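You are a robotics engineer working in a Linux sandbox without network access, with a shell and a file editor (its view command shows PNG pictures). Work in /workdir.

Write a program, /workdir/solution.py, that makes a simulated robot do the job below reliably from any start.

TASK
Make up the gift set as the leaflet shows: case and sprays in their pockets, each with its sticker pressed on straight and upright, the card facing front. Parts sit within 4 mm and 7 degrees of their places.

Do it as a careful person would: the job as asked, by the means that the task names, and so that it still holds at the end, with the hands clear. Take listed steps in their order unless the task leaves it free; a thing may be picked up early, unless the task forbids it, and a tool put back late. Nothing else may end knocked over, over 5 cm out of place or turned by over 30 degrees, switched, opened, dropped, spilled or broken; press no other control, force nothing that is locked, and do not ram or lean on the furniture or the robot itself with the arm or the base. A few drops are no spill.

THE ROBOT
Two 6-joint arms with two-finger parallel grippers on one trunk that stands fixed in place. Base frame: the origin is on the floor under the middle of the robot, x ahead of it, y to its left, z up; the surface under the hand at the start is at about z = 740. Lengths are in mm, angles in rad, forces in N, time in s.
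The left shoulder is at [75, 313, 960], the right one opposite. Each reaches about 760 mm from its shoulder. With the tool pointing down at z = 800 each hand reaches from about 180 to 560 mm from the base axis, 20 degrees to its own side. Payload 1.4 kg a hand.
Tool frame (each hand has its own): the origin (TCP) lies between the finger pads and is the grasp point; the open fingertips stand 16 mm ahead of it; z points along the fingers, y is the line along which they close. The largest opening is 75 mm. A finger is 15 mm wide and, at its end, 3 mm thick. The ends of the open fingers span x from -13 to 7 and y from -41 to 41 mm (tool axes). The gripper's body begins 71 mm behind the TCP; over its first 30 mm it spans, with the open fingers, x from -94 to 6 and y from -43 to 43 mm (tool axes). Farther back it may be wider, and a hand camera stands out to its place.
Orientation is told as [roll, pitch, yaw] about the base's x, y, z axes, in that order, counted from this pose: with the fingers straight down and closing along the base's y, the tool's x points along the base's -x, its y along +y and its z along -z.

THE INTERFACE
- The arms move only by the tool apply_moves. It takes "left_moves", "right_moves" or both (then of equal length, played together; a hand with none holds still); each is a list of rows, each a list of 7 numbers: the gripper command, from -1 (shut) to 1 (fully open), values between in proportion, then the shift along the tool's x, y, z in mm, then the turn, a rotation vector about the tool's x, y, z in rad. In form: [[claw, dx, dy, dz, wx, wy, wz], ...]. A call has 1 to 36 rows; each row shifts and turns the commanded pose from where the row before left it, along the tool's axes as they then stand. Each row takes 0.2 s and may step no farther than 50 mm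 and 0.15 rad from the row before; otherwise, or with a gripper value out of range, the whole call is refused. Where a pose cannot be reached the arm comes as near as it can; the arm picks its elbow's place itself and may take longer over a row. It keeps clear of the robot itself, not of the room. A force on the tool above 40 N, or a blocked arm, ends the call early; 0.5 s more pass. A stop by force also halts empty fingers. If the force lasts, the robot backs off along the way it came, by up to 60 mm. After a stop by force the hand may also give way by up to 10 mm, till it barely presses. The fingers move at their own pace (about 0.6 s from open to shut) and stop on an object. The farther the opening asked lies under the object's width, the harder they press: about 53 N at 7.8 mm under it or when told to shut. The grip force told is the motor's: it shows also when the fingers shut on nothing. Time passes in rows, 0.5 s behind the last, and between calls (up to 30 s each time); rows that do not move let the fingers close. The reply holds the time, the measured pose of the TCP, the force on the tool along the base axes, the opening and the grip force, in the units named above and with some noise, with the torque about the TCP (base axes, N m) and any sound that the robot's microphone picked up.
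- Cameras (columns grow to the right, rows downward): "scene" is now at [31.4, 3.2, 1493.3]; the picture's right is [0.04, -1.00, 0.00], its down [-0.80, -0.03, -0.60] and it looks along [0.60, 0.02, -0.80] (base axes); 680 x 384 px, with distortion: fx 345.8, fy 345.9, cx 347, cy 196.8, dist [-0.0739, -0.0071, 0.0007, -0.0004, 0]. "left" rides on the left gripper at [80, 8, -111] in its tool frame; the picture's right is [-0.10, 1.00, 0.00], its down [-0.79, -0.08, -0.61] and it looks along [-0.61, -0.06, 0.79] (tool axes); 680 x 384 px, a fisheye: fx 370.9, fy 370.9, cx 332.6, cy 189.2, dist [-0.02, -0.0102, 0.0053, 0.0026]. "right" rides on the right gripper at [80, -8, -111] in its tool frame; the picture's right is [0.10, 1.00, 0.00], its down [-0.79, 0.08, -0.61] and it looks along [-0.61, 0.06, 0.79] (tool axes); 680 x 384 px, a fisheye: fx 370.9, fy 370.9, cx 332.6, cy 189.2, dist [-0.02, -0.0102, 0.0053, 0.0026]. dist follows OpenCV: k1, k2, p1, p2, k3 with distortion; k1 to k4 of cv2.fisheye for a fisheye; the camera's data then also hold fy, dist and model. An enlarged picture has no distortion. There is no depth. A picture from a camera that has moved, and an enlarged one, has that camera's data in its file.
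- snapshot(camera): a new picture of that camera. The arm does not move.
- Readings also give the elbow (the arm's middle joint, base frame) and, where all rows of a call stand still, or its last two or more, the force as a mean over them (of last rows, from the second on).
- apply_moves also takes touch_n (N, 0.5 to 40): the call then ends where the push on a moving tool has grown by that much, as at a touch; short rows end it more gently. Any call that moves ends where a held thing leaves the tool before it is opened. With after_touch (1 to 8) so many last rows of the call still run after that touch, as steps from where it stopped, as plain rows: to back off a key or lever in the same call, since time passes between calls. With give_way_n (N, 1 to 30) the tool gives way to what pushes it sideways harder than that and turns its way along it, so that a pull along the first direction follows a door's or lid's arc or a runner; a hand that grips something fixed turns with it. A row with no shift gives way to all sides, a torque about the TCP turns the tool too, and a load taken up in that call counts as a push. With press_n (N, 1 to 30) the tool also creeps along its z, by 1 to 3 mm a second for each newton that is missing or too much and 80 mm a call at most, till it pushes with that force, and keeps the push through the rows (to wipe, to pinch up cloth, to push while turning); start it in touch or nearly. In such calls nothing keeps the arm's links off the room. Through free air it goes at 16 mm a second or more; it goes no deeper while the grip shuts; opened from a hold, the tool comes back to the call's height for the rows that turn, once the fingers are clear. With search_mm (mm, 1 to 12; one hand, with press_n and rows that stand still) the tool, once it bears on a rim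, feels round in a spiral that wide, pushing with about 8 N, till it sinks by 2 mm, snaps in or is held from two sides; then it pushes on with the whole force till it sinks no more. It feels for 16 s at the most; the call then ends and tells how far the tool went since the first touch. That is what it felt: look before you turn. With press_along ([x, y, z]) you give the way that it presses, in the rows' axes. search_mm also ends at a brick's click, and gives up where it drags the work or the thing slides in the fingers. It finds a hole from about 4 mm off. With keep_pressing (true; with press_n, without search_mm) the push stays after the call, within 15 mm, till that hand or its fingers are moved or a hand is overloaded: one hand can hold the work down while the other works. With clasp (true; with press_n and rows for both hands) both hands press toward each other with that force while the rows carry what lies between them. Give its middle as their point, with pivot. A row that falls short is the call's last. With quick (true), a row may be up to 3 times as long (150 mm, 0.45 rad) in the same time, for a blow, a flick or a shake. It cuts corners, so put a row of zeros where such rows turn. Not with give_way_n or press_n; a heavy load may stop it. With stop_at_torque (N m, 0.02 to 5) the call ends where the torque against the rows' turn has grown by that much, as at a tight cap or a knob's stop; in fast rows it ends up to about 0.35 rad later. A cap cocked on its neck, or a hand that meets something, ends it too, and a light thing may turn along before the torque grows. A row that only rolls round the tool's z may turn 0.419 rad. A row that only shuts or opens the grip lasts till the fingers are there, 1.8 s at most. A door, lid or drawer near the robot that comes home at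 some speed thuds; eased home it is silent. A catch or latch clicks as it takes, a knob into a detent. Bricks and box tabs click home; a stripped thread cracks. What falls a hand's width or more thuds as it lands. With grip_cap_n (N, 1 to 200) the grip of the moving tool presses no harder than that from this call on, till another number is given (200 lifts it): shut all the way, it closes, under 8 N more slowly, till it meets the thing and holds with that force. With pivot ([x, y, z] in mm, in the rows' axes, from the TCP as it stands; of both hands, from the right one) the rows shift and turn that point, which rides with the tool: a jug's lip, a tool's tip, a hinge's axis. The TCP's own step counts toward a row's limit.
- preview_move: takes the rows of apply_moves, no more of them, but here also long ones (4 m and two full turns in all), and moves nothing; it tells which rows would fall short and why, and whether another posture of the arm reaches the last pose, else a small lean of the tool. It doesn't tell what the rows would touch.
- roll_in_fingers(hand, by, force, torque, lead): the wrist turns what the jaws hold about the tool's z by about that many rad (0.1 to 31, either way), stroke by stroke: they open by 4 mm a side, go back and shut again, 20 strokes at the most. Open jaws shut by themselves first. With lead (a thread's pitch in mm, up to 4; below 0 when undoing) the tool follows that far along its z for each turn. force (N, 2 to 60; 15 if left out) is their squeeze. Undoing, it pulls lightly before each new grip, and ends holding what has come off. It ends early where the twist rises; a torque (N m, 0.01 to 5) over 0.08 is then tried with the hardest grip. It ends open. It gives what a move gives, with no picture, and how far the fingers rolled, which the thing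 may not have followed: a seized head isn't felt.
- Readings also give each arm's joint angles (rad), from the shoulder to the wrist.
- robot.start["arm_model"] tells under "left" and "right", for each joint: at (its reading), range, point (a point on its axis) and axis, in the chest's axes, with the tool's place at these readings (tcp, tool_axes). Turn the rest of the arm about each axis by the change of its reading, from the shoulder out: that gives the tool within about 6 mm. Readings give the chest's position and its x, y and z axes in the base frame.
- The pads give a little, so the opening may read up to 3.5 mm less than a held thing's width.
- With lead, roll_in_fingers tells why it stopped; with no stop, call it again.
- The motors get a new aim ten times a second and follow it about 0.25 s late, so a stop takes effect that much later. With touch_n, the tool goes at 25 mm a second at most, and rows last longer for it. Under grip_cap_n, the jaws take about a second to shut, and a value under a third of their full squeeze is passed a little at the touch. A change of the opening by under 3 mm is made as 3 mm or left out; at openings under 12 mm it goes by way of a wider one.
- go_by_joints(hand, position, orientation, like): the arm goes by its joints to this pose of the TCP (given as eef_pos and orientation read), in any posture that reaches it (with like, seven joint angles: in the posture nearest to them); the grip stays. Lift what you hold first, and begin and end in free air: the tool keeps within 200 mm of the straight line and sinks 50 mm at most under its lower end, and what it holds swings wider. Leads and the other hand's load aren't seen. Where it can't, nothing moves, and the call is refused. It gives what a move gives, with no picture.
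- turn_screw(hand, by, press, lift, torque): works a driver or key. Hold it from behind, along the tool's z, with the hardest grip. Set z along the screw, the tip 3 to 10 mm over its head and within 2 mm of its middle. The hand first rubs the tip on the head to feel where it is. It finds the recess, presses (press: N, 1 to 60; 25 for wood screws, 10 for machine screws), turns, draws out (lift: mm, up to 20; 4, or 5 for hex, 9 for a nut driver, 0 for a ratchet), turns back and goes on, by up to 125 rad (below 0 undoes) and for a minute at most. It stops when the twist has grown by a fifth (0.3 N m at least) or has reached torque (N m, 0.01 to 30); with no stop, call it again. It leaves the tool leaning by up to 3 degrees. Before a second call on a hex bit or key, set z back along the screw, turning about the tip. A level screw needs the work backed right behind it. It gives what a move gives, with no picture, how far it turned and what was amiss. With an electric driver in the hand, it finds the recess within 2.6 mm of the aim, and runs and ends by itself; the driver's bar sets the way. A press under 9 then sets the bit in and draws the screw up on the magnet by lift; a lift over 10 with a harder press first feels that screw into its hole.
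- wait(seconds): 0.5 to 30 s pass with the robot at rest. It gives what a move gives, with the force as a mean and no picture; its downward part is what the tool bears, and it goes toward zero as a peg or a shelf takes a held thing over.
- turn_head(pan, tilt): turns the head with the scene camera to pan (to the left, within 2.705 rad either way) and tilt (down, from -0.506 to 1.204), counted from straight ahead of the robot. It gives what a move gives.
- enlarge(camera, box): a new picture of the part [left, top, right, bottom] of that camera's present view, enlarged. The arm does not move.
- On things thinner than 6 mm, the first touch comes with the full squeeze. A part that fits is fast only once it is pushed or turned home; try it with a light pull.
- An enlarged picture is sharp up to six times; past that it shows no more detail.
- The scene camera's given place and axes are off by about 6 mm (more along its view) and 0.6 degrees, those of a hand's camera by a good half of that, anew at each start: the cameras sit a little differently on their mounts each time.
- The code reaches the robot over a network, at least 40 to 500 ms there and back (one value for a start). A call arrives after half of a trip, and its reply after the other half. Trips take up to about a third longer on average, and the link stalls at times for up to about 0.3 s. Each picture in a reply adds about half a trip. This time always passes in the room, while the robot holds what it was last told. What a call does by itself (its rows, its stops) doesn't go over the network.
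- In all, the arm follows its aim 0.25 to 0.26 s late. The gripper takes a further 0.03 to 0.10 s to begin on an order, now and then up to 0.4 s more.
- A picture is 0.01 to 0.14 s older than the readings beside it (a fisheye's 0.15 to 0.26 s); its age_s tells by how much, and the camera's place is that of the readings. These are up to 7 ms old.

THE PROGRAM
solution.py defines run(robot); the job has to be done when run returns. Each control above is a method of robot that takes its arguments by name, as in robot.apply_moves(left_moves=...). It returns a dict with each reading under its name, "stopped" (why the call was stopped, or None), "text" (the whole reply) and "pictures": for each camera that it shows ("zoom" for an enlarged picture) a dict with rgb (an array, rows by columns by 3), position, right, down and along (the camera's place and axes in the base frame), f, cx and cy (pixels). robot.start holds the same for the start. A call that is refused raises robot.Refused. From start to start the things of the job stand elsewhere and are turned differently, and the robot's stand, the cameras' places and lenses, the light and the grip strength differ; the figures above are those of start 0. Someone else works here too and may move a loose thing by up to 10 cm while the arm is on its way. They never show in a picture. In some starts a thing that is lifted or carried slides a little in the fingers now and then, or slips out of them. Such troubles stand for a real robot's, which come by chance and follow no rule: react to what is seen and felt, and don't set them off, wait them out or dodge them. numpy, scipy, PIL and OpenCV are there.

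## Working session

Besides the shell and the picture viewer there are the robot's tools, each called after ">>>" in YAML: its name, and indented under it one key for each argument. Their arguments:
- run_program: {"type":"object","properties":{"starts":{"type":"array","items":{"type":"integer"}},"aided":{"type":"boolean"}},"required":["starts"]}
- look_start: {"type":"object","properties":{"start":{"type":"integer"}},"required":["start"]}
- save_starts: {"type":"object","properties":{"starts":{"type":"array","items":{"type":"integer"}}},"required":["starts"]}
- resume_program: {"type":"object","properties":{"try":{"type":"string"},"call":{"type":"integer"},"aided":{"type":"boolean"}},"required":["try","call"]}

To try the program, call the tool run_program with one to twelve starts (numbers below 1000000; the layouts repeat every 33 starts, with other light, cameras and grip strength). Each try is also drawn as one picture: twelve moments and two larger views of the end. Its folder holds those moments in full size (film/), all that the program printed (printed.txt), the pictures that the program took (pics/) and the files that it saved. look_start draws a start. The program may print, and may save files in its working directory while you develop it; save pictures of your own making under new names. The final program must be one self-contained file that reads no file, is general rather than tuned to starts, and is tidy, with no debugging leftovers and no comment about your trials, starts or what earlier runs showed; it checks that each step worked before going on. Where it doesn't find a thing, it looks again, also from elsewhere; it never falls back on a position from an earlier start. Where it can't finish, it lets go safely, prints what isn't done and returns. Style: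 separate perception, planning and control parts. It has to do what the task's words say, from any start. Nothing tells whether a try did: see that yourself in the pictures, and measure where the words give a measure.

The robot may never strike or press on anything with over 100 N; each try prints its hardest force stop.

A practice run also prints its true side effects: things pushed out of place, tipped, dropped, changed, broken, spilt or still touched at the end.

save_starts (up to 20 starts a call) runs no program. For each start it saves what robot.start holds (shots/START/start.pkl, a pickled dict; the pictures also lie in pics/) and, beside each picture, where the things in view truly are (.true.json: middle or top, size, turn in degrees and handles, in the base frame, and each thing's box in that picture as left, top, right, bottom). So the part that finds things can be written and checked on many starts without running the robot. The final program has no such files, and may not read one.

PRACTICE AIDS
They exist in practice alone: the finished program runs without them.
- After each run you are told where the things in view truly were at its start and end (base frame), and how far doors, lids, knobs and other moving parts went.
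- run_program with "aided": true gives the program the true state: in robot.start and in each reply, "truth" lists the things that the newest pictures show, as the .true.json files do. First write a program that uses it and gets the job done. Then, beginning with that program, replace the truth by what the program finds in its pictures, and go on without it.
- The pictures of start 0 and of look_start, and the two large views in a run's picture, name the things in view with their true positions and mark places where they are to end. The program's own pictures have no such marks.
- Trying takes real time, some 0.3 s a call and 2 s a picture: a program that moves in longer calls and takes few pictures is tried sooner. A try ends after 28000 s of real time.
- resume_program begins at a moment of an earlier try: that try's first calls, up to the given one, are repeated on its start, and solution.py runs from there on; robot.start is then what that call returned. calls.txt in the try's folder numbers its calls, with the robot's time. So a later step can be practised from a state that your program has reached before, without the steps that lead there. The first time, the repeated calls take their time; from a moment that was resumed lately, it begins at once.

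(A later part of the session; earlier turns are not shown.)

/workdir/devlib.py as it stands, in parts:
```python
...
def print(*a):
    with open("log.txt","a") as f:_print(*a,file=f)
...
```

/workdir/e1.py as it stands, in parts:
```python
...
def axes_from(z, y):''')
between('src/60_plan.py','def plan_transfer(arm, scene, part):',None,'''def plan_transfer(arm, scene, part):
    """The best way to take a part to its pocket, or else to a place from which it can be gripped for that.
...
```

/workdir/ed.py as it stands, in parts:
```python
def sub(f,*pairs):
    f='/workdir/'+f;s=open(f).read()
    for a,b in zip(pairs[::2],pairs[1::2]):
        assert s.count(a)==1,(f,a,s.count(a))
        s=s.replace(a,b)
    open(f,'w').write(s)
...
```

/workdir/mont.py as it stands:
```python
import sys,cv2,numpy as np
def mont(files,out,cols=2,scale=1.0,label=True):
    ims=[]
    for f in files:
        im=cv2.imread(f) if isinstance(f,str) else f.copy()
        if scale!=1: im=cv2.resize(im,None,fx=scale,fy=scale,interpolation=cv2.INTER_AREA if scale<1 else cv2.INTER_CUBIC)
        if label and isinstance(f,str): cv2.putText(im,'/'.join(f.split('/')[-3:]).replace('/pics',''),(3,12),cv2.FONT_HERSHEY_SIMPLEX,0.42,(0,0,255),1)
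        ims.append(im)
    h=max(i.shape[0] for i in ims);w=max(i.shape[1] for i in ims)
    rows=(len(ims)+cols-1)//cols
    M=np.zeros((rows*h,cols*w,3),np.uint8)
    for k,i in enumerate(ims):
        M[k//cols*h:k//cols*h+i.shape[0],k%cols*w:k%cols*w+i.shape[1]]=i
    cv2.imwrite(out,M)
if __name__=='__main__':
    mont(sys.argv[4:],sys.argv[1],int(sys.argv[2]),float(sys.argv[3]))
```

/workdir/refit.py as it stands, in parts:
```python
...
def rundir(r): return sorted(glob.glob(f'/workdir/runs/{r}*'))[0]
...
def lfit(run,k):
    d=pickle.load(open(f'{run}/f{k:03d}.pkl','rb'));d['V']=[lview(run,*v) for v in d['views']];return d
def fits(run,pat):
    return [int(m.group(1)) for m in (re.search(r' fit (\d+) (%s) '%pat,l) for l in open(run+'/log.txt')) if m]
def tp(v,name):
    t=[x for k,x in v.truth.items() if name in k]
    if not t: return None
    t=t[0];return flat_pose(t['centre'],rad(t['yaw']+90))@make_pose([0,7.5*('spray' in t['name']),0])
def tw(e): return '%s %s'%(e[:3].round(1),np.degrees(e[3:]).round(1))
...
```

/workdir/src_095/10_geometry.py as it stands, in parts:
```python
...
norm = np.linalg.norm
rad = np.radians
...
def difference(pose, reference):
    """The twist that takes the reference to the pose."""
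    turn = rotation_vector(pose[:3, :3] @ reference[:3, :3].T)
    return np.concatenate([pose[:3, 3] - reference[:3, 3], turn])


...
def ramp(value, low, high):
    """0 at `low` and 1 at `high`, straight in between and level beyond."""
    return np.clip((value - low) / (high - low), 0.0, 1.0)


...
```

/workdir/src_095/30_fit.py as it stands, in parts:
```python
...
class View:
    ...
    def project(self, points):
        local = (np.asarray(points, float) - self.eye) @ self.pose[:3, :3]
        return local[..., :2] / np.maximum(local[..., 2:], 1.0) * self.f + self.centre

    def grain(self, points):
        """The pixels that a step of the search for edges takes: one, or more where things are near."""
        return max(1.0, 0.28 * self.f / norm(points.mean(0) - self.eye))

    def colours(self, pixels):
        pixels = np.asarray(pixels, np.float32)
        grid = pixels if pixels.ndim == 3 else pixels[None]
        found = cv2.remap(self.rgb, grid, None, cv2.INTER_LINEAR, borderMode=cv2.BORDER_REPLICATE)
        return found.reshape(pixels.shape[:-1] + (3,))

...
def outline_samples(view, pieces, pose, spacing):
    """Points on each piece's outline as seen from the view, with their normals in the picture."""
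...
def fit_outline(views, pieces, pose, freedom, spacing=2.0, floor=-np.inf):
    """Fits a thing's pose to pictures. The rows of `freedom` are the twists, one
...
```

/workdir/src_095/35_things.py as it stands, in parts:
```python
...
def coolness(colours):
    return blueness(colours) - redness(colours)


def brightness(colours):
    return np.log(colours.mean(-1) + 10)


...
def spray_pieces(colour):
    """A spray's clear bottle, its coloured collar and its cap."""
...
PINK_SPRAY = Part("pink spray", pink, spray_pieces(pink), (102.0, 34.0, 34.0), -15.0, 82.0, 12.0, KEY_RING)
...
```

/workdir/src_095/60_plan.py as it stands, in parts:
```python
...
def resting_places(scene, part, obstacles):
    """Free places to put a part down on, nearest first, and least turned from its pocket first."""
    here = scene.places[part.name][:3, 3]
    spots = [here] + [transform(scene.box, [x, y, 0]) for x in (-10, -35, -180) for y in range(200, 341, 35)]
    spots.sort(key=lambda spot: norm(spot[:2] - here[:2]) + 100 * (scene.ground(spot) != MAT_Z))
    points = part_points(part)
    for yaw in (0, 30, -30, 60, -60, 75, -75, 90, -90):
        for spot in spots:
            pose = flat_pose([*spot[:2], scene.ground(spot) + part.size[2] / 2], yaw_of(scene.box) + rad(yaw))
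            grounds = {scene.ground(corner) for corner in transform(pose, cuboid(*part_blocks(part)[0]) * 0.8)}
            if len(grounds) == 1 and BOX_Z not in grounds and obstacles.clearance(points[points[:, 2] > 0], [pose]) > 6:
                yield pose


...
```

```bash
cd /workdir && for n in 28 61; do echo == $n; sed -n '/CHECKPOINT pink/,/CHECKPOINT green/p' runs/095_start$n/log.txt | grep -E "look_at_load TRUE|approach [\[]|refit TRUE|TROUBLE|> PartStep (put|recover|let_go)" | cut -c1-250; done; awk '$1>195 && $1<258' runs/095_start28/moves.txt | grep put | cut -c1-160
```

```text
== 28
[188 252s]    refit TRUE [-11.6 365.1  -7. ] yaw 142 tilt 0 | believed [-16.  367.6  -7.4] rpy[  0.1   0.4 142.2]
[191 254s]    refit TRUE [-11.6 365.1  -7. ] yaw 142 tilt 0 | believed [-16.  367.7  -7.8] rpy[ -0.1   0.2 142.2]
[192 256s]    approach [-11.6   0.   15.1] rpy[180. -20. 180.] goal [318.1 451.7 757. ] rpy[0.  0.  0.1]
[195 260s]    look_at_load TRUE [-13.6 362.1  32. ] yaw 142 tilt 1 | believed [-17.3 366.   32.1] rpy[  0.5  -0.2 142.3] held [-15.9  -0.    8.5] rpy[-179.9   20.2  180. ]
[195 260s] > PartStep put
[199 270s]    look_at_load TRUE [-177.   337.5    5. ] yaw 0 tilt 4 | believed [-178.7  339.1   -0.4] rpy[-0.  -9.7  1.2] held [-20.3  -1.   18.5] rpy[179.6  29.8 178.8]
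[201 272s]    look_at_load TRUE [-174.9  338.5   -4. ] yaw -1 tilt 5 | believed [-177.1  341.   -12.4] rpy[-0.  -6.9 -0.5] held [-21.4  -0.5  21.3] rpy[179.8  36.2 179.4]
[202 274s] > PartStep let_go
[207 280s]    refit TRUE [-177.1  338.5  -15. ] yaw 1 tilt 0 | believed [-178.2  340.8  -21.8] rpy[ 1.9 -4.3  1.6]
[210 287s]    refit TRUE [-177.1  338.5  -15. ] yaw 1 tilt 0 | believed [-174.8  342.2  -20.2] rpy[ 3.8 -3.9  2. ]
[212 288s]    refit TRUE [-177.1  338.5  -15. ] yaw 1 tilt 0 | believed [-177.6  342.2  -19.4] rpy[ 2.9 -2.4  2. ]
[213 291s]    approach [-16.7   0.   15.1] rpy[180.  10. 180.] goal [486.4 193.9 777. ] rpy[0.  0.  0.1]
[216 294s]    look_at_load TRUE [-175.1  338.5   25. ] yaw 1 tilt 0 | believed [-176.   341.9   22.9] rpy[ 3.  -2.2  1.7] held [-12.5  -0.8  14.4] rpy[-180.   -10.4 -179.6]
[216 294s] > PartStep put
[220 299s]    look_at_load TRUE [-15.   81.5  47. ] yaw 0 tilt 3 | believed [-14.1  81.6  48.3] rpy[-0.3  2.9  0.1] held [-12.7   0.1  10.5] rpy[ 179.8  -13.2 -179.4]
[223 302s]    look_at_load TRUE [-13.   80.5  25. ] yaw 0 tilt 2 | believed [-12.5  81.1  25.7] rpy[-0.7 -0.2 -0.1] held [-11.9   0.2  10.4] rpy[ 179.2  -13.1 -179.4]
[228 307s]    look_at_load TRUE [-13.   81.5  34. ] yaw 0 tilt 1 | believed [-12.7  82.9  35.2] rpy[0.2 0.  0.6] held [-11.9   0.7  10.1] rpy[179.6 -12.9 179.9]
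[231 309s]    look_at_load TRUE [-13.9  80.5  20. ] yaw -1 tilt 2 | believed [-13.7  80.5  21.8] rpy[-0.4  0.1 -1.3] held [-11.   -0.3  10.7] rpy[ 179.2  -12.8 -179.1]
[237 315s]    look_at_load TRUE [-13.   82.5  33. ] yaw 0 tilt 1 | believed [-13.4  82.7  33.5] rpy[ 0.7 -0.9  0.5] held [-11.5  -0.   11. ] rpy[ 179.8  -11.4 -179.7]
[240 316s]    look_at_load TRUE [-10.9  81.5  24. ] yaw -1 tilt 2 | believed [-11.   82.2  25.2] rpy[-0.3  1.3 -0. ] held [-11.6   0.4   9.8] rpy[ 179.5  -12.8 -179.8]
[247 324s]    look_at_load TRUE [-13.   82.5  33. ] yaw 0 tilt 1 | believed [-13.5  82.3  33.5] rpy[ 0.5 -1.1 -0.1] held [-11.3   0.   10.8] rpy[ 179.8  -11.4 -179.7]
[250 325s]    look_at_load TRUE [-13.   81.5  23. ] yaw 0 tilt 3 | believed [-13.2  83.   24.1] rpy[-0.4  1.7  0.1] held [-11.6   0.5   9.4] rpy[ 179.6  -12.8 -179.8]
[254 332s] TROUBLE the pink spray does not go down
[254 332s] > PartStep recover
[258 342s] > PartStep let_go
[274 367s]    refit TRUE [-177.3  338.5  -15. ] yaw 2 tilt 0 | believed [-178.3  341.5  -19.3] rpy[ 3.8 -4.1  2.6]
[276 369s]    refit TRUE [-177.3  338.5  -15. ] yaw 2 tilt 0 | believed [-178.4  341.7  -18.4] rpy[ 3.  -3.1  2.3]
[277 371s]    approach [-16.7   0.   15.1] rpy[180.  10. 180.] goal [486.4 193.9 777. ] rpy[0.  0.  0.1]
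[280 375s]    look_at_load TRUE [-176.3  336.5   26. ] yaw 2 tilt 0 | believed [-178.4  339.7   23.7] rpy[ 2.9 -2.2  2.8] held [-12.4  -0.7  15.5] rpy[-179.8  -11.1  179.9]
[280 375s] > PartStep put
[284 380s]    look_at_load TRUE [-13.   82.5  46. ] yaw 0 tilt 3 | believed [-13.2  82.1  45.7] rpy[-0.9  2.6 -0.5] held [-12.   -0.1  13. ] rpy[ 179.3  -13.4 -179.8]
[287 382s]    look_at_load TRUE [-12.   82.5  26. ] yaw 0 tilt 1 | believed [-12.6  82.   26.1] rpy[-0.  -0.3  0.2] held [-11.3  -0.3  12.7] rpy[ 179.5  -13.2 -179.8]
[289 386s] > PartStep let_go
[296 392s]    refit TRUE [-13.   82.5   5. ] yaw 0 tilt 0 | believed [-12.1  82.1   4.5] rpy[-1.3 -0.  -0.1]
== 61
[165 241s]    refit TRUE [-10.6 365.1  -7. ] yaw 142 tilt 0 | believed [-14.9 369.1  -8.1] rpy[ -0.2   0.  142.4]
[169 244s]    refit TRUE [-10.6 365.1  -7. ] yaw 142 tilt 0 | believed [-13.9 369.2  -7.2] rpy[ -0.4   0.  142.2]
[170 247s]    approach [-11.6   0.   15.1] rpy[180. -20. 180.] goal [323.4 444.6 757. ] rpy[0.  0.  0.4]
[174 251s]    look_at_load TRUE [-12.6 363.1  31. ] yaw 142 tilt 1 | believed [-15.4 367.1  30.1] rpy[  0.5  -1.1 142.5] held [-15.2  -0.    9.6] rpy[180.   20.6 179.7]
[174 251s] > PartStep put
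[178 262s]    look_at_load TRUE [-178.   336.5   11. ] yaw 0 tilt 1 | believed [-177.8  338.7    5.8] rpy[-0.1 -4.9  0.7] held [-18.1  -1.1  13.5] rpy[179.7  25.2 178.9]
[180 264s]    look_at_load TRUE [-176.9  337.5   -3. ] yaw -1 tilt 4 | believed [-177.5  340.6  -11.7] rpy[-0.1 -4.8 -0.4] held [-19.5  -0.6  16.1] rpy[179.7  29.7 179.4]
[181 266s] > PartStep let_go
[186 272s]    refit TRUE [-183.   336.5  -15. ] yaw 0 tilt 0 | believed [-182.7  339.7  -21.7] rpy[ 2.4 -4.6  0.3]
[189 279s]    refit TRUE [-183.   336.5  -15. ] yaw 0 tilt 0 | believed [-179.6  341.3  -19.3] rpy[ 3.3 -3.7  0.7]
[191 281s]    refit TRUE [-183.   336.5  -15. ] yaw 0 tilt 0 | believed [-180.6  340.9  -18.9] rpy[ 3.2 -3.3  0.5]
[192 284s]    approach [-16.7   0.   15.1] rpy[180.  10. 180.] goal [493.  187.7 777. ] rpy[0.  0.  0.4]
[195 287s]    look_at_load TRUE [-181.   336.5   25. ] yaw 0 tilt 0 | believed [-181.2  340.6   24.2] rpy[ 3.1 -1.3  0.2] held [-12.5  -0.6  13.5] rpy[ 179.7  -12.  -179.6]
[195 287s] > PartStep put
[199 293s]    look_at_load TRUE [-14.   81.5  46. ] yaw 0 tilt 3 | believed [-12.9  82.   47. ] rpy[-0.6  1.7  0.4] held [-13.4   0.6  10.9] rpy[179.5 -13.3 179.8]
[202 296s]    look_at_load TRUE [-14.9  81.5  20. ] yaw -1 tilt 1 | believed [-14.4  81.6  21.5] rpy[ 0.1  0.4 -1. ] held [-13.    0.   11.2] rpy[ 179.3  -13.3 -179.6]
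[210 305s]    look_at_load TRUE [-12.   81.5  35. ] yaw 0 tilt 1 | believed [-12.7  82.5  36.4] rpy[0.1 0.5 0.3] held [-12.2   0.2  10.5] rpy[ 179.4  -13.6 -179.8]
[213 308s]    look_at_load TRUE [-11.9  82.5  23. ] yaw -1 tilt 1 | believed [-11.6  82.8  24.6] rpy[ 0.1  0.1 -0.3] held [-12.8   0.2  10.9] rpy[ 179.4  -13.6 -179.9]
[220 316s]    look_at_load TRUE [-13.   81.5  34. ] yaw 0 tilt 1 | believed [-12.6  82.5  34.9] rpy[ 0.1  0.1 -0. ] held [-13.    0.2  10.6] rpy[ 179.4  -13.5 -179.8]
[223 318s]    look_at_load TRUE [-12.   80.5  23. ] yaw 0 tilt 1 | believed [-12.1  81.7  24. ] rpy[-0.2  0.1  0.1] held [-12.1   0.3  10.7] rpy[ 179.4  -13.8 -180. ]
[232 328s]    look_at_load TRUE [-14.   81.5  34. ] yaw 0 tilt 1 | believed [-13.   82.4  35.5] rpy[ 0.2  0.3 -0.1] held [-13.    0.2  10.6] rpy[ 179.5  -13.5 -179.8]
[235 330s]    look_at_load TRUE [-14.   80.5  22. ] yaw 0 tilt 1 | believed [-13.4  81.6  23. ] rpy[-0.2 -0.  -0.2] held [-13.    0.   10.7] rpy[ 179.3  -13.4 -179.6]
[240 338s] TROUBLE the pink spray does not go down
[240 338s] > PartStep recover
[244 349s] > PartStep let_go
[260 376s]    refit TRUE [-184.   335.5  -15. ] yaw 0 tilt 0 | believed [-181.8  339.2  -19.9] rpy[ 3.7 -4.6  0.8]
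[262 378s]    refit TRUE [-184.   335.5  -15. ] yaw 0 tilt 0 | believed [-182.4  339.5  -18.7] rpy[ 3.1 -3.4  0.5]
[263 381s]    approach [-16.7   0.   15.1] rpy[180.  10. 180.] goal [493.  187.7 777. ] rpy[0.  0.  0.4]
[266 384s]    look_at_load TRUE [-183.   335.5   26. ] yaw 0 tilt 0 | believed [-183.2  339.2   25.3] rpy[ 3.1 -1.4  0.3] held [-11.3  -0.6  14.3] rpy[ 179.6  -12.2 -179.5]
[266 384s] > PartStep put
[270 390s]    look_at_load TRUE [-13.   81.5  46. ] yaw 0 tilt 3 | believed [-13.   81.4  45.7] rpy[-0.9  1.6 -0.1] held [-11.   -0.3  12.6] rpy[ 179.   -13.6 -179.4]
[273 393s]    look_at_load TRUE [-14.   81.5  23. ] yaw 0 tilt 1 | believed [-13.4  81.5  22.6] rpy[ 0.4  0.4 -0. ] held [-10.9  -0.4  12.8] rpy[ 179.2  -13.6 -179.4]
[279 401s] > PartStep let_go
[286 408s]    refit TRUE [-13.   82.5   5. ] yaw 0 tilt 0 | believed [-12.1  83.    4.9] rpy[ 0.9  0.3 -0. ]
200 l put to [309.7 453.  791.1] len 5.8 err [ 2.7  0.2 -2.3] [ 0.2 -0.7  0.1]deg F [-7.6 -2.4  1.6] gap 33.2
202 l put to [313.4 452.3 782.8] len 6.0 err [ 3.   0.  -1.2] [ 0.1 -1.   0.1]deg F [-5.2 -0.8  1.7] gap 33.2
221 l put to [471.6 193.6 804.3] len 24.1 err [ 0.1 -1.2  1.2] [-0.1 -0.  -0.1]deg F [ 4.9 -0.7 -0.3] gap 33.5
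224 l put to [472.4 193.5 800.5] len 4.8 err [-0.5 -0.3 -0.3] [ 0.  -0.1  0.2]deg F [-4.7  2.3  0.9] gap 33.5
225 l put to [472.4 193.5 780.5] len 19.7 err [-0.6 -0.1  9.3] [ 0.1 -0.  -0.3]deg F [-2.3  1.4  5.4] gap 33.5
226 l put to [472.4 193.5 816.5] len 26.7 err [-1.3 -0.5 -2.4] [-0.   0.4 -0.1]deg F [-4.2  0.4 -3.4] gap 33.5
229 l put to [472.6 193.1 804.2] len 10.3 err [-1.7 -0.2 -3. ] [-0.1  0.5 -0.2]deg F [-2.   0.8  1.6] gap 33.5
232 l put to [473.3 193.9 801. ] len 2.2 err [-1.6  0.2 -0.5] [0.1 0.1 0.1]deg F [-6.7  1.6  0.7] gap 33.5
234 l put to [473.3 193.9 781. ] len 18.6 err [0.1 0.1 9.5] [ 0.1  0.  -0.3]deg F [ 1.4 -0.8  6.7] gap 33.5
235 l put to [473.3 193.9 817. ] len 26.5 err [-1.4  0.3 -2.7] [ 0.2  0.5 -0.1]deg F [ 1.5 -0.8 -4.1] gap 33.5
238 l put to [473.  193.9 805.5] len 8.4 err [ 0.5 -0.7 -1.2] [ 0.2 -0.1 -0.1]deg F [-3.3  0.8  1.2] gap 33.5
241 l put to [472.9 193.4 799.9] len 4.7 err [-2.  -0.1 -4. ] [0.3 0.4 0.1]deg F [ 5.7 -1.  -1.6] gap 33.5
244 l put to [472.9 193.4 779.9] len 20.4 err [-0.2 -0.  10. ] [ 0.1  0.2 -0. ]deg F [ 1.2 -1.1  7.4] gap 33.5
245 l put to [472.9 193.4 815.9] len 26.0 err [-1.4  0.3 -2.5] [ 0.1  0.4 -0. ]deg F [ 0.7 -0.8 -2.8] gap 33.5
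248 l put to [473.2 193.8 805.3] len 8.4 err [-1.3  0.6 -2. ] [0.  0.3 0.1]deg F [-6.9  1.   0.7] gap 33.5
251 l put to [473.  193.3 799.6] len 3.8 err [-2.1 -0.1 -1.9] [0.2 0.3 0.1]deg F [ 7.9 -1.2 -2.1] gap 33.5
253 l put to [473.  193.3 779.6] len 20.2 err [-0.8 -0.1  9.6] [-0.1  0.3 -0.1]deg F [-0.4  0.8  6.6] gap 33.5
254 l put to [473.  193.3 815.6] len 26.4 err [-1.2  0.  -2. ] [-0.1  0.6 -0.1]deg F [ 1.   0.  -3.2] gap 33.5
```

```bash
cd /workdir && sed -n '70,134p' src/35_things.py; cat src/30_fit.py | sed -n '60,194p'; grep -E "^\[(199|201|207|210|212|216) " runs/095_start28/log.txt | grep " fit " | cut -c1-170
```

```text
def darker_than_white(inside, outside):
    return ramp(brightness(outside) - brightness(inside), 0.1, 0.4) * ramp(blueness(inside), -0.05, 0.05)


def darker_inside(inside, outside):
    return ramp(outside.sum(-1) / (inside.sum(-1) + 10), 1.15, 1.5)


def slab(length, width, radius, layers):
    """Corners of a rounded body; each layer is a height and how far it is drawn in."""
    return np.vstack([at_height(rounded_rectangle(length - 2 * inset, width - 2 * inset, radius - inset), z)
                      for z, inset in layers])


def along_x(points):
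    return points[:, [2, 0, 1]]


def rod(diameter, begin, end):
    return along_x(slab(diameter, diameter, diameter / 2, [(begin, 0), (end, 0)]))


def spray_pieces(colour):
    """A spray's clear bottle, its coloured collar and its cap."""
    body = np.vstack([slab(33.8, 33.8, 8.6, [(-50.2, 1.3), (-49.8, 0.4), (-49, 0), (8.1, 0)]),
                      slab(22.8, 22.8, 11.4, [(15.9, 0)])])
    cap = slab(21, 21, 10.5, [(28.8, 0), (49.7, 0), (51, 1.3)])
    return [Piece(along_x(body), clear_plastic, True), Piece(rod(24.1, 15, 28.8), edge_of(colour), True),
            Piece(along_x(cap), tinted_plastic(colour), True)]


def sticker_pieces(length, width, test):
    """The printed field inside a sticker's white border."""
    return [Piece(at_height(rounded_rectangle(length - 2.4, width - 2.4, 3), 0), test)]


BOX_PIECES = [Piece(at_height(rounded_rectangle(154, 232), 0), box_rim),
              Piece(at_height(rounded_rectangle(4, 163) + [62.5, 0], -1), box_slot)]
CASE_PIECES = [Piece(slab(112.2, 56, 8.2, [(-11.7, 2.2), (-9.5, 0), (10.4, 0), (11.7, 1.2)]), edge_of(yellow))]
CARD_PIECES = [Piece(cuboid((-0.5, -CARD_WIDTH / 2, 0), (0.5, CARD_WIDTH / 2, CARD_HEIGHT)), edge_of(yellow))]

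Part = namedtuple("Part", "name colour pieces size balance pocket depth extras")
Part.__doc__ = """A part with its size, the x of its centre of weight, the y and depth of its pocket
and the corners of what sticks out of it. Its frame has the origin in its middle and x along it."""

Sticker = namedtuple("Sticker", "name colour pieces size part middle")
Sticker.__doc__ = """A sticker, the part it goes on and the x of its middle there."""

KEY_RING = [((14, -33, -3), (38, -10, 3))]
RING_MIDDLE, RING_RADIUS = np.array([26.0, -22.5, 0.0]), 9.5
CASE = Part("yellow case", yellow, CASE_PIECES, (112.0, 56.0, 22.0), 0.0, 0.0, 9.0, [])
BLUE_SPRAY = Part("blue spray", blue, spray_pieces(blue), (102.0, 34.0, 34.0), -15.0, -82.0, 12.0, KEY_RING)
PINK_SPRAY = Part("pink spray", pink, spray_pieces(pink), (102.0, 34.0, 34.0), -15.0, 82.0, 12.0, KEY_RING)
PARTS = [CASE, BLUE_SPRAY, PINK_SPRAY]
STICKERS = [Sticker("green sticker", green, sticker_pieces(46, 24, edge_of(green)), (46.0, 24.0), PINK_SPRAY, -21.0),
            Sticker("navy sticker", navy, sticker_pieces(72, 42, darker_than_white), (72.0, 42.0), CASE, 0.0),
            Sticker("orange sticker", orange, sticker_pieces(46, 24, edge_of(orange)), (46.0, 24.0), BLUE_SPRAY, -21.0)]


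def part_blocks(part):
    """The room that a part takes, as pairs of opposite corners."""
    half = np.array(part.size) / 2
    return [(-half, half), *part.extras]
    normals = outward_normals(polygon)
    return np.all(pixels @ normals.T - np.sum(polygon * normals, 1) < margin, -1)


Piece = namedtuple("Piece", "corners test solid", defaults=(False,))
Piece.__doc__ = """A convex part of a thing, with a test of the colours on both sides of its outline.
A solid piece hides the outlines of the other pieces."""

Stretch = namedtuple("Stretch", "view test pixels normals jacobian")
Stretch.__doc__ = """What a view shows of one piece's outline, with how it moves as the thing does."""

Fit = namedtuple("Fit", "pose support seen covariance")
Fit.__doc__ = """A fitted pose, the share of the seen outline that lies on edges, and the share seen."""


def outline_samples(view, pieces, pose, spacing):
    """Points on each piece's outline as seen from the view, with their normals in the picture."""
    shapes = []
    for piece in pieces:
        corners = transform(pose, piece.corners)
        pixels = view.project(corners)
        order = hull_order(pixels)
        shapes.append((corners[order], pixels[order]))
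    samples = []
    for index, (corners, polygon) in enumerate(shapes):
        sides = np.roll(corners, -1, 0) - corners
        lengths = norm(sides, axis=1) + 1e-9
        ends = np.cumsum(lengths)
        places = np.arange(spacing / 2, ends[-1], spacing)
        side = np.searchsorted(ends, places)
        points = corners[side] + sides[side] * (1 - (ends[side] - places) / lengths[side])[:, None]
        pixels = view.project(points)
        free = np.ones(len(points), bool)
        for other, piece in enumerate(pieces):
            if piece.solid and other != index:
                free &= ~within(shapes[other][1], pixels, 1.0)
        samples.append((points[free], outward_normals(polygon)[side][free]))
    return samples


def edge_candidates(stretch, reach, count):
    """For each pixel of a stretch the best edges along its normal: their offsets and strengths."""
    view, test, pixels, normals, _ = stretch
    steps = np.arange(-reach - 2, reach + 3, dtype=float)
    lines = pixels[:, None] + steps[None, :, None] * normals[:, None]
    colours = view.colours(lines)
    slope = norm(colours[:, 2:] - colours[:, :-2], axis=2)
    before, here, after = slope[:, :-2], slope[:, 1:-1], slope[:, 2:]
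    contrast = here / (colours[:, 2:-2].sum(2) + 60.0)
    strength = contrast ** 2 / (contrast ** 2 + 0.02 ** 2) * test(colours[:, :-4], colours[:, 4:])
    strength *= (here >= before) & (here > after) & view.shows(lines[:, 2:-2])
    offsets = steps[2:-2] + 0.5 * (before - after) / np.minimum(before - 2 * here + after, -1e-6)
    best = np.argsort(-strength, axis=1)[:, :count]
    return np.take_along_axis(offsets, best, 1).clip(-2 * reach, 2 * reach), np.take_along_axis(strength, best, 1)


def pixel_jacobian(view, points, normals, origin):
    """How far each point moves along its normal, in pixels, for a twist about the origin."""
    axes = view.pose[:3, :3]
    local = (points - view.eye) @ axes
    depth = np.maximum(local[:, 2:], 1.0)
    pull = np.column_stack([normals, -np.sum(normals * local[:, :2] / depth, 1)]) * view.f / depth @ axes.T
    return np.hstack([pull, np.cross(points - origin, pull)])


def match_edges(jacobian, offsets, strengths, state, starts, widths):
    """Slides an outline onto edge candidates from several starts, and keeps the best result.

    `state` is the present deviation from the expected pose in standard deviations;
    the starts and the result are steps from there."""
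    steps = starts.copy()
    weight = min(1.0, 60.0 / len(offsets))
    for width in widths:
        misses = offsets[None] - (steps @ jacobian.T)[:, :, None]
        likeness = strengths[None] * np.exp(-0.5 * (misses / width) ** 2)
        shares = likeness / (likeness.sum(2, keepdims=True) + 0.15)
        scale = weight / (0.6 * width) ** 2
        information = np.einsum("hn,ni,nj->hij", shares.sum(2) * scale, jacobian, jacobian, optimize=True)
        information += np.eye(len(state))
        pull = ((shares * offsets[None]).sum(2) * scale) @ jacobian - state
        steps = np.linalg.solve(information, pull[..., None])[..., 0]
    misses = offsets[None] - (steps @ jacobian.T)[:, :, None]
    hits = (strengths[None] * np.exp(-0.5 * (misses / widths[-1]) ** 2)).max(2)
    best = np.argmax(2.0 * weight * hits.sum(1) - 0.5 * ((steps + state) ** 2).sum(1))
    return steps[best], hits[best], information[best]


def seen_stretches(views, pieces, pose, spacing, floor):
    """The stretches of a thing's outline that the views show, and their share of the whole."""
    stretches, total = [], 0
    for view in views:
        for piece, (points, normals) in zip(pieces, outline_samples(view, pieces, pose, spacing)):
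            seen = view.shows(view.project(points)) & (points[:, 2] > floor)
            total += len(points)
            if seen.any():
                points, normals = points[seen], normals[seen]
                grain = view.grain(points)
                jacobian = pixel_jacobian(view, points, normals, pose[:3, 3]) / grain
                stretches.append(Stretch(view, piece.test, view.project(points), normals * grain, jacobian))
    return stretches, sum(len(stretch.pixels) for stretch in stretches) / max(total, 1)


def fit_outline(views, pieces, pose, freedom, spacing=2.0, floor=-np.inf):
    """Fits a thing's pose to pictures. The rows of `freedom` are the twists, one
    standard deviation each, by which it may differ from the expected pose.
    What lies below the height `floor` is taken as hidden."""
    freedom = np.asarray(freedom, float)
    expected, state = pose, np.zeros(len(freedom))
    random = np.random.default_rng(0)
    for stage, (limit, tries) in enumerate([(150, 48), (14, 12), (5, 1), (4, 1)]):
        stretches, seen = seen_stretches(views, pieces, pose, spacing, floor)
        if sum(len(stretch.pixels) for stretch in stretches) < 12:
            return Fit(expected, 0.0, 0.0, freedom.T @ freedom)
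        jacobian = np.vstack([stretch.jacobian for stretch in stretches]) @ freedom.T
        spread = np.percentile(norm(jacobian, axis=1), 80)
        reach = int(np.clip(3 * spread, 4, limit))
        candidates = [edge_candidates(stretch, reach, 6 if reach > 20 else 3) for stretch in stretches]
        offsets, strengths = (np.vstack(part) for part in zip(*candidates))
        starts = random.normal(size=(tries, len(state))) * min(1.2, reach / (2.5 * spread))
        starts[0] = 0
        widths = np.geomspace(max(reach / 5, 1.2), 1.0 if stage else max(1.2, reach / 30), 8)
        step, hits, information = match_edges(jacobian, offsets, strengths, state, starts, widths)
        state = state + step
        pose = displaced(expected, state @ freedom)
    covariance = freedom.T @ np.linalg.solve(information, freedom)
    return Fit(pose, float(np.mean(hits > 0.25)), seen, covariance)


def freedom_of(shift, turn, axes=np.eye(3)):
    """Standard deviations along three axes (mm) and about them (degrees), as twists."""
    return np.diag([*shift, *rad(turn)]) @ np.kron(np.eye(2), axes.T)


def trusted(fit, least_support=0.55):
    return fit.support >= least_support and fit.seen >= 0.25
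[199 270s]  fit 66 look_at_load v [83] sup 0.58 seen 0.90 d [  0.6  -1.  -10.9] [ 0.2 -9.6  1.1]deg -> [319.4 450.8 771.6] rpy[-0.  -9.7  1.3]
[201 272s]  fit 67 look_at_load v [84] sup 0.61 seen 0.95 d [-0.4 -0.5 -3. ] [-0.  -6.4  0.5]deg -> [321.  452.7 759.6] rpy[-0.  -6.9 -0.5]
[207 280s]  fit 68 fit_part v [85] sup 0.66 seen 1.00 d [ 1.8  0.8 -6.8] [ 2.  -4.3  1.7]deg -> [320.  452.6 750.2] rpy[ 1.9 -4.3  1.7]
[210 287s]  fit 69 fit_part v [86] sup 0.59 seen 1.00 d [3.4 1.4 1.5] [1.8 0.5 0.5]deg -> [323.4 454.  751.8] rpy[ 3.8 -3.9  2.1]
[212 288s]  fit 70 fit_part v [87] sup 0.57 seen 1.00 d [-2.8 -0.1  0.9] [-0.9  1.5 -0.1]deg -> [320.5 453.9 752.6] rpy[ 2.9 -2.4  2.1]
[216 294s]  fit 71 look_at_load v [88] sup 0.68 seen 0.78 d [ 1.4 -0.8  2. ] [ 0.1  0.5 -0.4]deg -> [322.1 453.7 794.9] rpy[ 3.  -2.2  1.8]
```

```bash
cd /workdir && cat > tw1.py <<'E'
from refit import *
run=rundir('095_start28');ims=[]
for k in (66,68,70):
    d=lfit(run,k);v=d['V'][0];im=v.raw.copy()
    for P,N in outline_samples(v,PINK_SPRAY.pieces,d['fit'][0],3):
        for u in v.project(P): cv2.circle(im,tuple(int(x) for x in u*8),10,(0,0,255),-1,cv2.LINE_AA,3)
    ims.append(im)
cv2.imwrite('m.png',np.hstack(ims)[90:590])
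E
python3 tw1.py
```

```text
(no output)
```

View /workdir/m.png

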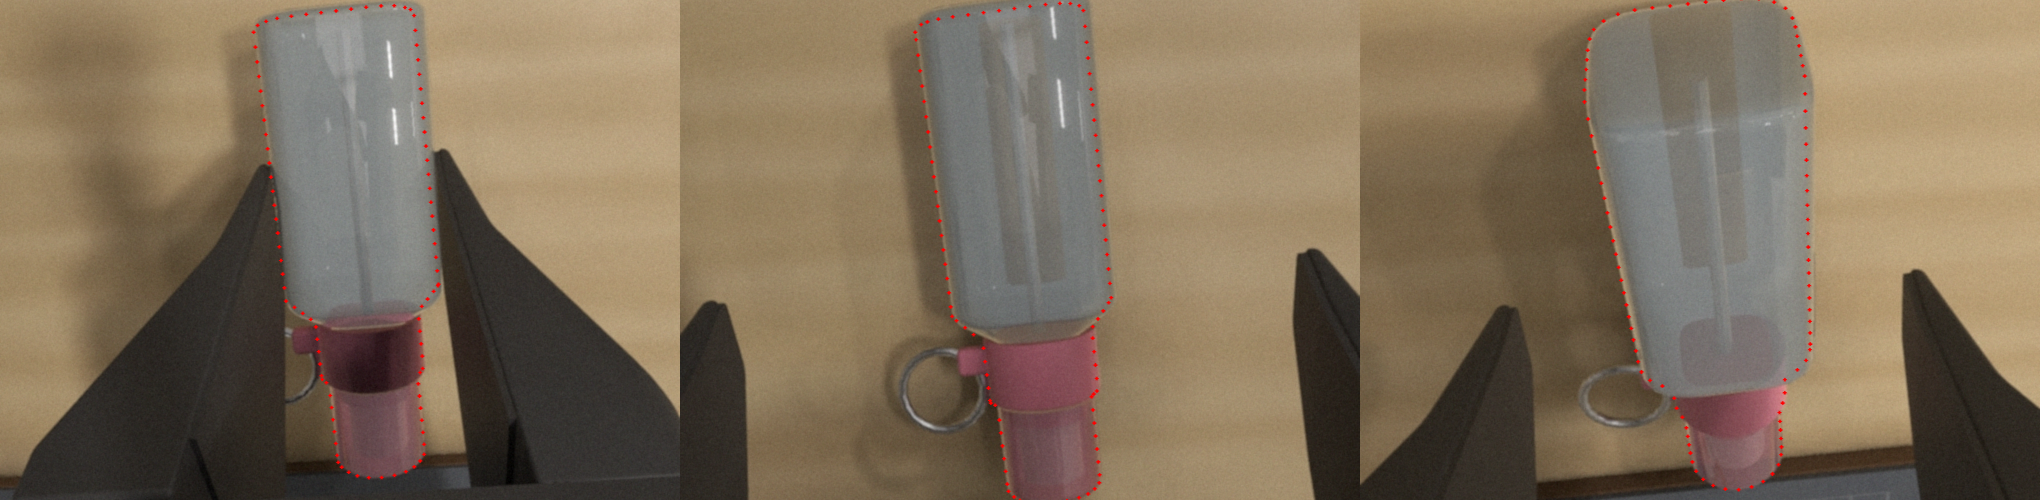

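```bash
cd /workdir && cat > tw2.py <<'E'
from refit import *
np.set_printoptions(precision=2,linewidth=250)
for r,ks in (('095_start28',(68,70)),):
  run=rundir(r)
  for k in ks:
    d=lfit(run,k);v=d['V'][0]
    P,N=outline_samples(v,PINK_SPRAY.pieces,d['fit'][0],2)[0]
    U=v.project(P);g=v.grain(P);print(k,'grain',g, 'px/mm',v.f/norm(P[0]-v.eye))
    for name,sel in (('right',N[:,0]>.9),('left',N[:,0]<-.9),('top',N[:,1]<-.9)):
        st=np.arange(-6,12.);C=np.median(v.colours(U[sel][:,None]+st[None,:,None]*N[sel][:,None]*g),0)
        print(name,'bri',brightness(C));print(name,'coo',coolness(C))
E
python3 tw2.py; sed -n '1,58p' src/30_fit.py
```

```text
68 grain 1.3389216316375294 px/mm 4.722027822772941
right bri [4.9  4.89 4.88 4.87 4.86 4.85 4.83 4.82 4.83 4.86 4.92 4.94 4.96 4.97 4.97 4.96 4.97 4.97]
right coo [ 0.09  0.07  0.06  0.05  0.02  0.   -0.03 -0.06 -0.08 -0.13 -0.19 -0.21 -0.23 -0.25 -0.27 -0.28 -0.28 -0.27]
left bri [4.66 4.66 4.67 4.71 4.77 4.76 4.63 4.54 4.53 4.52 4.52 4.52 4.53 4.52 4.53 4.53 4.53 4.54]
left coo [-0.04 -0.07 -0.12 -0.17 -0.2  -0.23 -0.26 -0.29 -0.29 -0.3  -0.29 -0.27 -0.29 -0.28 -0.29 -0.29 -0.29 -0.29]
top bri [4.91 4.9  4.89 4.89 4.89 4.9  4.91 4.89 4.86 4.84 4.84 4.82 4.83 4.87 4.91 4.93 4.99 5.  ]
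top coo [ 0.09  0.09  0.08  0.07  0.07  0.07  0.06  0.05  0.04  0.03  0.   -0.04 -0.11 -0.16 -0.2  -0.24 -0.25 -0.25]
70 grain 1.5867341095329963 px/mm 5.123552308264628
right bri [4.97 4.97 4.96 4.96 4.97 4.98 4.99 5.01 5.02 5.03 5.05 5.06 5.07 5.08 5.08 5.07 5.08 5.08]
right coo [ 0.05  0.05  0.03  0.01 -0.02 -0.04 -0.07 -0.08 -0.12 -0.17 -0.21 -0.25 -0.27 -0.28 -0.29 -0.3  -0.29 -0.29]
left bri [4.75 4.77 4.81 4.86 4.91 4.94 4.74 4.5  4.44 4.45 4.44 4.44 4.44 4.45 4.45 4.44 4.45 4.45]
left coo [-0.04 -0.08 -0.13 -0.17 -0.21 -0.22 -0.28 -0.34 -0.35 -0.35 -0.35 -0.34 -0.34 -0.35 -0.35 -0.36 -0.35 -0.34]
top bri [4.85 4.84 4.85 4.87 4.89 4.95 4.96 4.85 4.83 4.87 4.93 5.   5.04 5.05 5.06 5.07 5.09 5.09]
top coo [-0.14 -0.13 -0.11 -0.12 -0.15 -0.18 -0.22 -0.28 -0.3  -0.31 -0.31 -0.3  -0.29 -0.3  -0.3  -0.29 -0.28 -0.28]
# ---------------------------------------------------------------------------
# Perception: pictures, and fitting a known outline to them
# ---------------------------------------------------------------------------

class View:
    """An enlarged (undistorted) picture with the pose of its camera."""

    def __init__(self, picture, pose, gains=None):
        self.rgb = cv2.GaussianBlur(np.asarray(picture["rgb"], np.float32), (0, 0), 0.7)
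        if gains is not None:
            self.rgb *= np.float32(gains)
        self.f = float(picture["f"])
        self.centre = np.array([picture["cx"], picture["cy"]], float)
        self.pose = pose
        self.hidden = []

    @property
    def eye(self):
        return self.pose[:3, 3]

    def project(self, points):
        local = (np.asarray(points, float) - self.eye) @ self.pose[:3, :3]
        return local[..., :2] / np.maximum(local[..., 2:], 1.0) * self.f + self.centre

    def grain(self, points):
        """The pixels that a step of the search for edges takes: one, or more where things are near."""
        return max(1.0, 0.28 * self.f / norm(points.mean(0) - self.eye))

    def colours(self, pixels):
        pixels = np.asarray(pixels, np.float32)
        grid = pixels if pixels.ndim == 3 else pixels[None]
        found = cv2.remap(self.rgb, grid, None, cv2.INTER_LINEAR, borderMode=cv2.BORDER_REPLICATE)
        return found.reshape(pixels.shape[:-1] + (3,))

    def shows(self, pixels, margin=2):
        """Which pixels lie in the picture and outside all that is known to be in the way."""
        size = np.array(self.rgb.shape[1::-1])
        seen = np.all((pixels >= margin) & (pixels < size - margin), -1)
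        for outline in self.hidden:
            seen &= ~within(outline, pixels, 2.0)
        return seen

    def hide(self, points):
        """Marks the convex body with these corners as being in the way."""
        pixels = self.project(points)
        self.hidden.append(pixels[hull_order(pixels)])


def hull_order(pixels):
    return cv2.convexHull(pixels.astype(np.float32), returnPoints=False).ravel()


def outward_normals(polygon):
    along = np.roll(polygon, -1, 0) - polygon
    return np.column_stack([along[:, 1], -along[:, 0]]) / (norm(along, axis=1)[:, None] + 1e-9)


def within(polygon, pixels, margin):
```

```bash
cd /workdir && cat > tw3.py <<'E'
from refit import *
from multiprocessing import Pool
old=clear_plastic
def new(inside, outside):
    lighter = ramp(brightness(inside) - brightness(outside), 0.02, 0.15)
    step = coolness(inside) - coolness(outside)
    cooler = ramp(step, 0.005, 0.045) * ramp(coolness(inside), 0.0, 0.03)
    on_wood = ramp(step, 0.04, 0.08) * ramp(coolness(outside), -0.1, -0.16)
    return np.maximum.reduce([lighter, 0.8 * cooler, on_wood])
def one(a):
    global clear_plastic
    run,k=a;d=lfit(run,k)
    if len(d['pieces'])!=3: return None
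    v=d['V'][0];c=d['fit'][0][:3,3]
    ts=[(n,tp(v,n)) for n in('pink pocket','blue pocket')];ts=[t for t in ts if t[1] is not None]
    if not ts: return None
    n,T=min(ts,key=lambda t:norm(t[1][:3,3]-c));out=[]
    for f in (old,new):
        clear_plastic=f
        F=fit_outline(d['V'],spray_pieces(pink if 'pink' in n else blue),d['pose'],d['freedom'],d['spacing'],d['floor']);out.append((F.pose,F.support))
    return run[14:],k,c,T,out
if __name__=='__main__':
    jobs=[(r,k) for pat in sys.argv[1:] for r in sorted(glob.glob('/workdir/runs/%s*'%pat)) for k in fits(r,'fit_part|look_at_load|confirm_seated|refit_seated')]
    with Pool(2) as P: R=[r for r in P.map(one,jobs,8) if r]
    print(len(R));ch=0
    for run,k,c,T,((a,sa),(b,sb)) in R:
        e=difference(b,a)
        if norm(e[:3])>1 or norm(e[3:])>rad(1.5):
            ch+=1;print(run,k,c.round(),'dz %.1f -> %.1f'%(a[2,3]-T[2,3],b[2,3]-T[2,3]),'sup %.2f %.2f'%(sa,sb),tw(e))
    print(ch,np.mean([r[4][0][1] for r in R]),np.mean([r[4][1][1] for r in R]))
E
time python3 tw3.py 095 091
```

```text
475
0 0.8394455740116517 0.8394455740116517
real	0m44.121s
user	1m21.414s
sys	0m3.529s
```

```bash
cd /workdir && sed -i 's/^        clear_plastic=f/        sys.modules["refit"].clear_plastic=f/' tw3.py && time python3 tw3.py 095 091
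```

```text
475
095_start127 59 [315. 456. 775.] dz -6.9 -> -1.6 sup 0.66 0.88 [-1.7  1.1  5.3] [-0.   4.9 -1.4]
095_start127 60 [315. 457. 762.] dz -7.9 -> -2.5 sup 0.67 0.84 [-0.9  1.1  5.4] [ 0.   5.1 -1.2]
095_start127 61 [312. 458. 750.] dz -7.1 -> -1.8 sup 0.68 0.94 [-1.7  0.5  5.3] [-0.2  1.9 -0.6]
095_start127 62 [316. 459. 751.] dz -6.1 -> -0.5 sup 0.61 0.89 [-4.   0.4  5.6] [-1.9  3.7 -0.5]
095_start127 63 [316. 460. 753.] dz -3.8 -> 0.1 sup 0.62 0.94 [-2.8  0.   4. ] [-2.1  2.9 -0.6]
095_start127 64 [315. 459. 796.] dz -1.7 -> 0.1 sup 0.64 0.97 [-1.2  0.3  1.8] [-0.4  1.6 -0.3]
095_start28 66 [319. 451. 772.] dz -5.4 -> -2.5 sup 0.58 0.89 [-1.1  0.8  2.9] [-0.1  2.7 -1.1]
095_start28 67 [321. 453. 760.] dz -8.4 -> -2.1 sup 0.61 0.90 [-0.3  0.2  6.3] [-0.   9.5 -0.4]
095_start28 68 [320. 453. 750.] dz -6.8 -> -1.8 sup 0.66 0.93 [-1.6  0.5  5. ] [-0.2  1.4 -0.6]
095_start28 69 [323. 454. 752.] dz -5.2 -> -0.6 sup 0.59 0.91 [-3.   0.2  4.7] [-2.   3.3 -0.4]
095_start28 70 [321. 454. 753.] dz -4.4 -> -1.5 sup 0.57 0.96 [-1.6  0.1  2.8] [-1.7  2.2 -0.2]
095_start28 71 [322. 454. 795.] dz -2.1 -> 0.0 sup 0.68 0.95 [-1.2  0.2  2.1] [-0.8  1.9 -0.3]
095_start28 89 [322. 452. 752.] dz -4.5 -> -0.8 sup 0.65 0.84 [-1.2 -1.8  3.7] [-2.3  2.1  0.8]
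095_start28 92 [320. 453. 753.] dz -4.3 -> -0.6 sup 0.58 0.87 [-1.9  0.   3.7] [-2.2  3.1 -0.4]
095_start28 93 [320. 453. 754.] dz -3.4 -> -0.5 sup 0.57 0.92 [-1.8 -0.   2.9] [-1.5  2.2 -0.3]
095_start28 94 [320. 451. 796.] dz -2.3 -> -0.5 sup 0.65 0.96 [-1.1  0.2  1.8] [-0.8  1.6 -0.3]
095_start61 59 [326. 443. 778.] dz -4.9 -> -1.6 sup 0.50 0.77 [-1.5  0.8  3.3] [-0.1  2.1 -0.9]
095_start61 60 [326. 443. 778.] dz -5.2 -> -1.6 sup 0.54 0.79 [-1.5  0.9  3.6] [-0.1  2.5 -0.9]
095_start61 61 [326. 445. 760.] dz -8.7 -> -2.0 sup 0.58 0.83 [-1.4  0.4  6.8] [ 0.2  7.  -0.3]
095_start61 62 [321. 444. 750.] dz -6.7 -> -1.8 sup 0.75 0.97 [-1.5  0.4  4.8] [-1.3  1.8 -0.6]
095_start61 63 [324. 446. 753.] dz -4.3 -> -0.2 sup 0.60 0.81 [-2.8  0.1  4. ] [-1.9  2.8 -0.5]
095_start61 64 [323. 445. 753.] dz -3.9 -> -0.7 sup 0.60 0.92 [-2.   0.2  3.3] [-1.7  2.6 -0.3]
095_start61 67 [492. 188. 819.] dz 1.0 -> 1.0 sup 0.64 0.71 [-1.1 -0.1 -0. ] [-0.   0.1  0. ]
095_start61 83 [320. 443. 753.] dz -3.9 -> -2.2 sup 0.59 0.83 [-0.4 -0.6  1.7] [-2.   1.5  0.4]
095_start61 86 [322. 444. 752.] dz -4.9 -> -0.3 sup 0.56 0.85 [-2.5  0.1  4.6] [-2.4  3.5 -0.5]
095_start61 87 [321. 444. 753.] dz -3.7 -> -0.6 sup 0.56 0.90 [-2.1  0.1  3.1] [-1.4  2.4 -0.3]
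095_start94 59 [326. 452. 779.] dz -3.3 -> -1.9 sup 0.70 0.84 [-1.   0.5  1.4] [-0.1  0.1 -0.6]
095_start94 60 [328. 453. 760.] dz -6.9 -> -2.3 sup 0.63 0.88 [-1.4  0.9  4.6] [-0.2  4.  -1.2]
095_start94 61 [325. 453. 750.] dz -6.8 -> -1.8 sup 0.73 0.95 [-1.7  0.4  5. ] [-0.9  1.8 -0.5]
095_start94 62 [328. 454. 751.] dz -5.6 -> -1.3 sup 0.56 0.86 [-2.9  0.2  4.3] [-1.7  3.  -0.4]
095_start94 63 [326. 454. 754.] dz -2.8 -> -0.7 sup 0.60 0.94 [-1.3  0.1  2.1] [-1.2  1.6 -0.2]
095_start94 64 [327. 455. 796.] dz -1.8 -> -0.4 sup 0.62 0.93 [-0.8  0.2  1.5] [-0.6  1.4 -0.2]
091_start10007 36 [490. -75. 795.] dz 0.3 -> 0.5 sup 0.67 0.74 [-1.5 -0.1  0.1] [ 0.2  0.1 -0.1]
091_start9983 64 [499.  78. 777.] dz -0.0 -> -0.0 sup 0.60 0.57 [1.5 0.3 0. ] [-0.  -0.  -0.6]
34 0.8394455740116517 0.8674358894768093
real	0m43.884s
user	1m22.738s
sys	0m2.845s
```

```bash
cd /workdir && python3 - <<'E'
from ed import *
sub('src/35_things.py','''    lighter = ramp(brightness(inside) - brightness(outside), 0.02, 0.15)
    cooler = ramp(coolness(inside) - coolness(outside), 0.005, 0.045) * ramp(coolness(inside), 0.0, 0.03)
    return np.maximum(lighter, 0.8 * cooler)
''','''    """It is lighter than the mat, and cooler in colour than the box and the table's wood."""
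    lighter = ramp(brightness(inside) - brightness(outside), 0.02, 0.15)
    cooler = coolness(inside) - coolness(outside)
    on_white = 0.8 * ramp(cooler, 0.005, 0.045) * ramp(coolness(inside), 0.0, 0.03)
    on_wood = ramp(cooler, 0.04, 0.08) * ramp(coolness(outside), -0.1, -0.16)
    return np.maximum.reduce([lighter, on_white, on_wood])
''')
sub('src/60_plan.py','for x in (-10, -35, -180) for y','for x in (-10, -35, -60, -180) for y')
E
python3 mk.py; python3 lint.py solution.py; cp solution.py final_096.py; python3 -c "
print([(n,n%33) for n in (32,20023,20026,20030,20032,20035,20040,20044,20049,20052,20061,20057)])"
```

```text
attrs stored never read {'__doc__'}
top unused {'run'}
long plan_transfer 32
undefined? pick_cost {'openings', 'arm', 'obstacles'}
undefined? cost {'grasp', 'scene', 'arm'}
undefined? seam {'self', 'view'}
undefined? wire_share {'circles', 'view', 'place'}
long lines []
trailing ws []
3+ blanks []
no 2 blanks []
2358 lines
[(32, 32), (20023, 25), (20026, 28), (20030, 32), (20032, 1), (20035, 4), (20040, 9), (20044, 13), (20049, 18), (20052, 21), (20061, 30), (20057, 26)]
```

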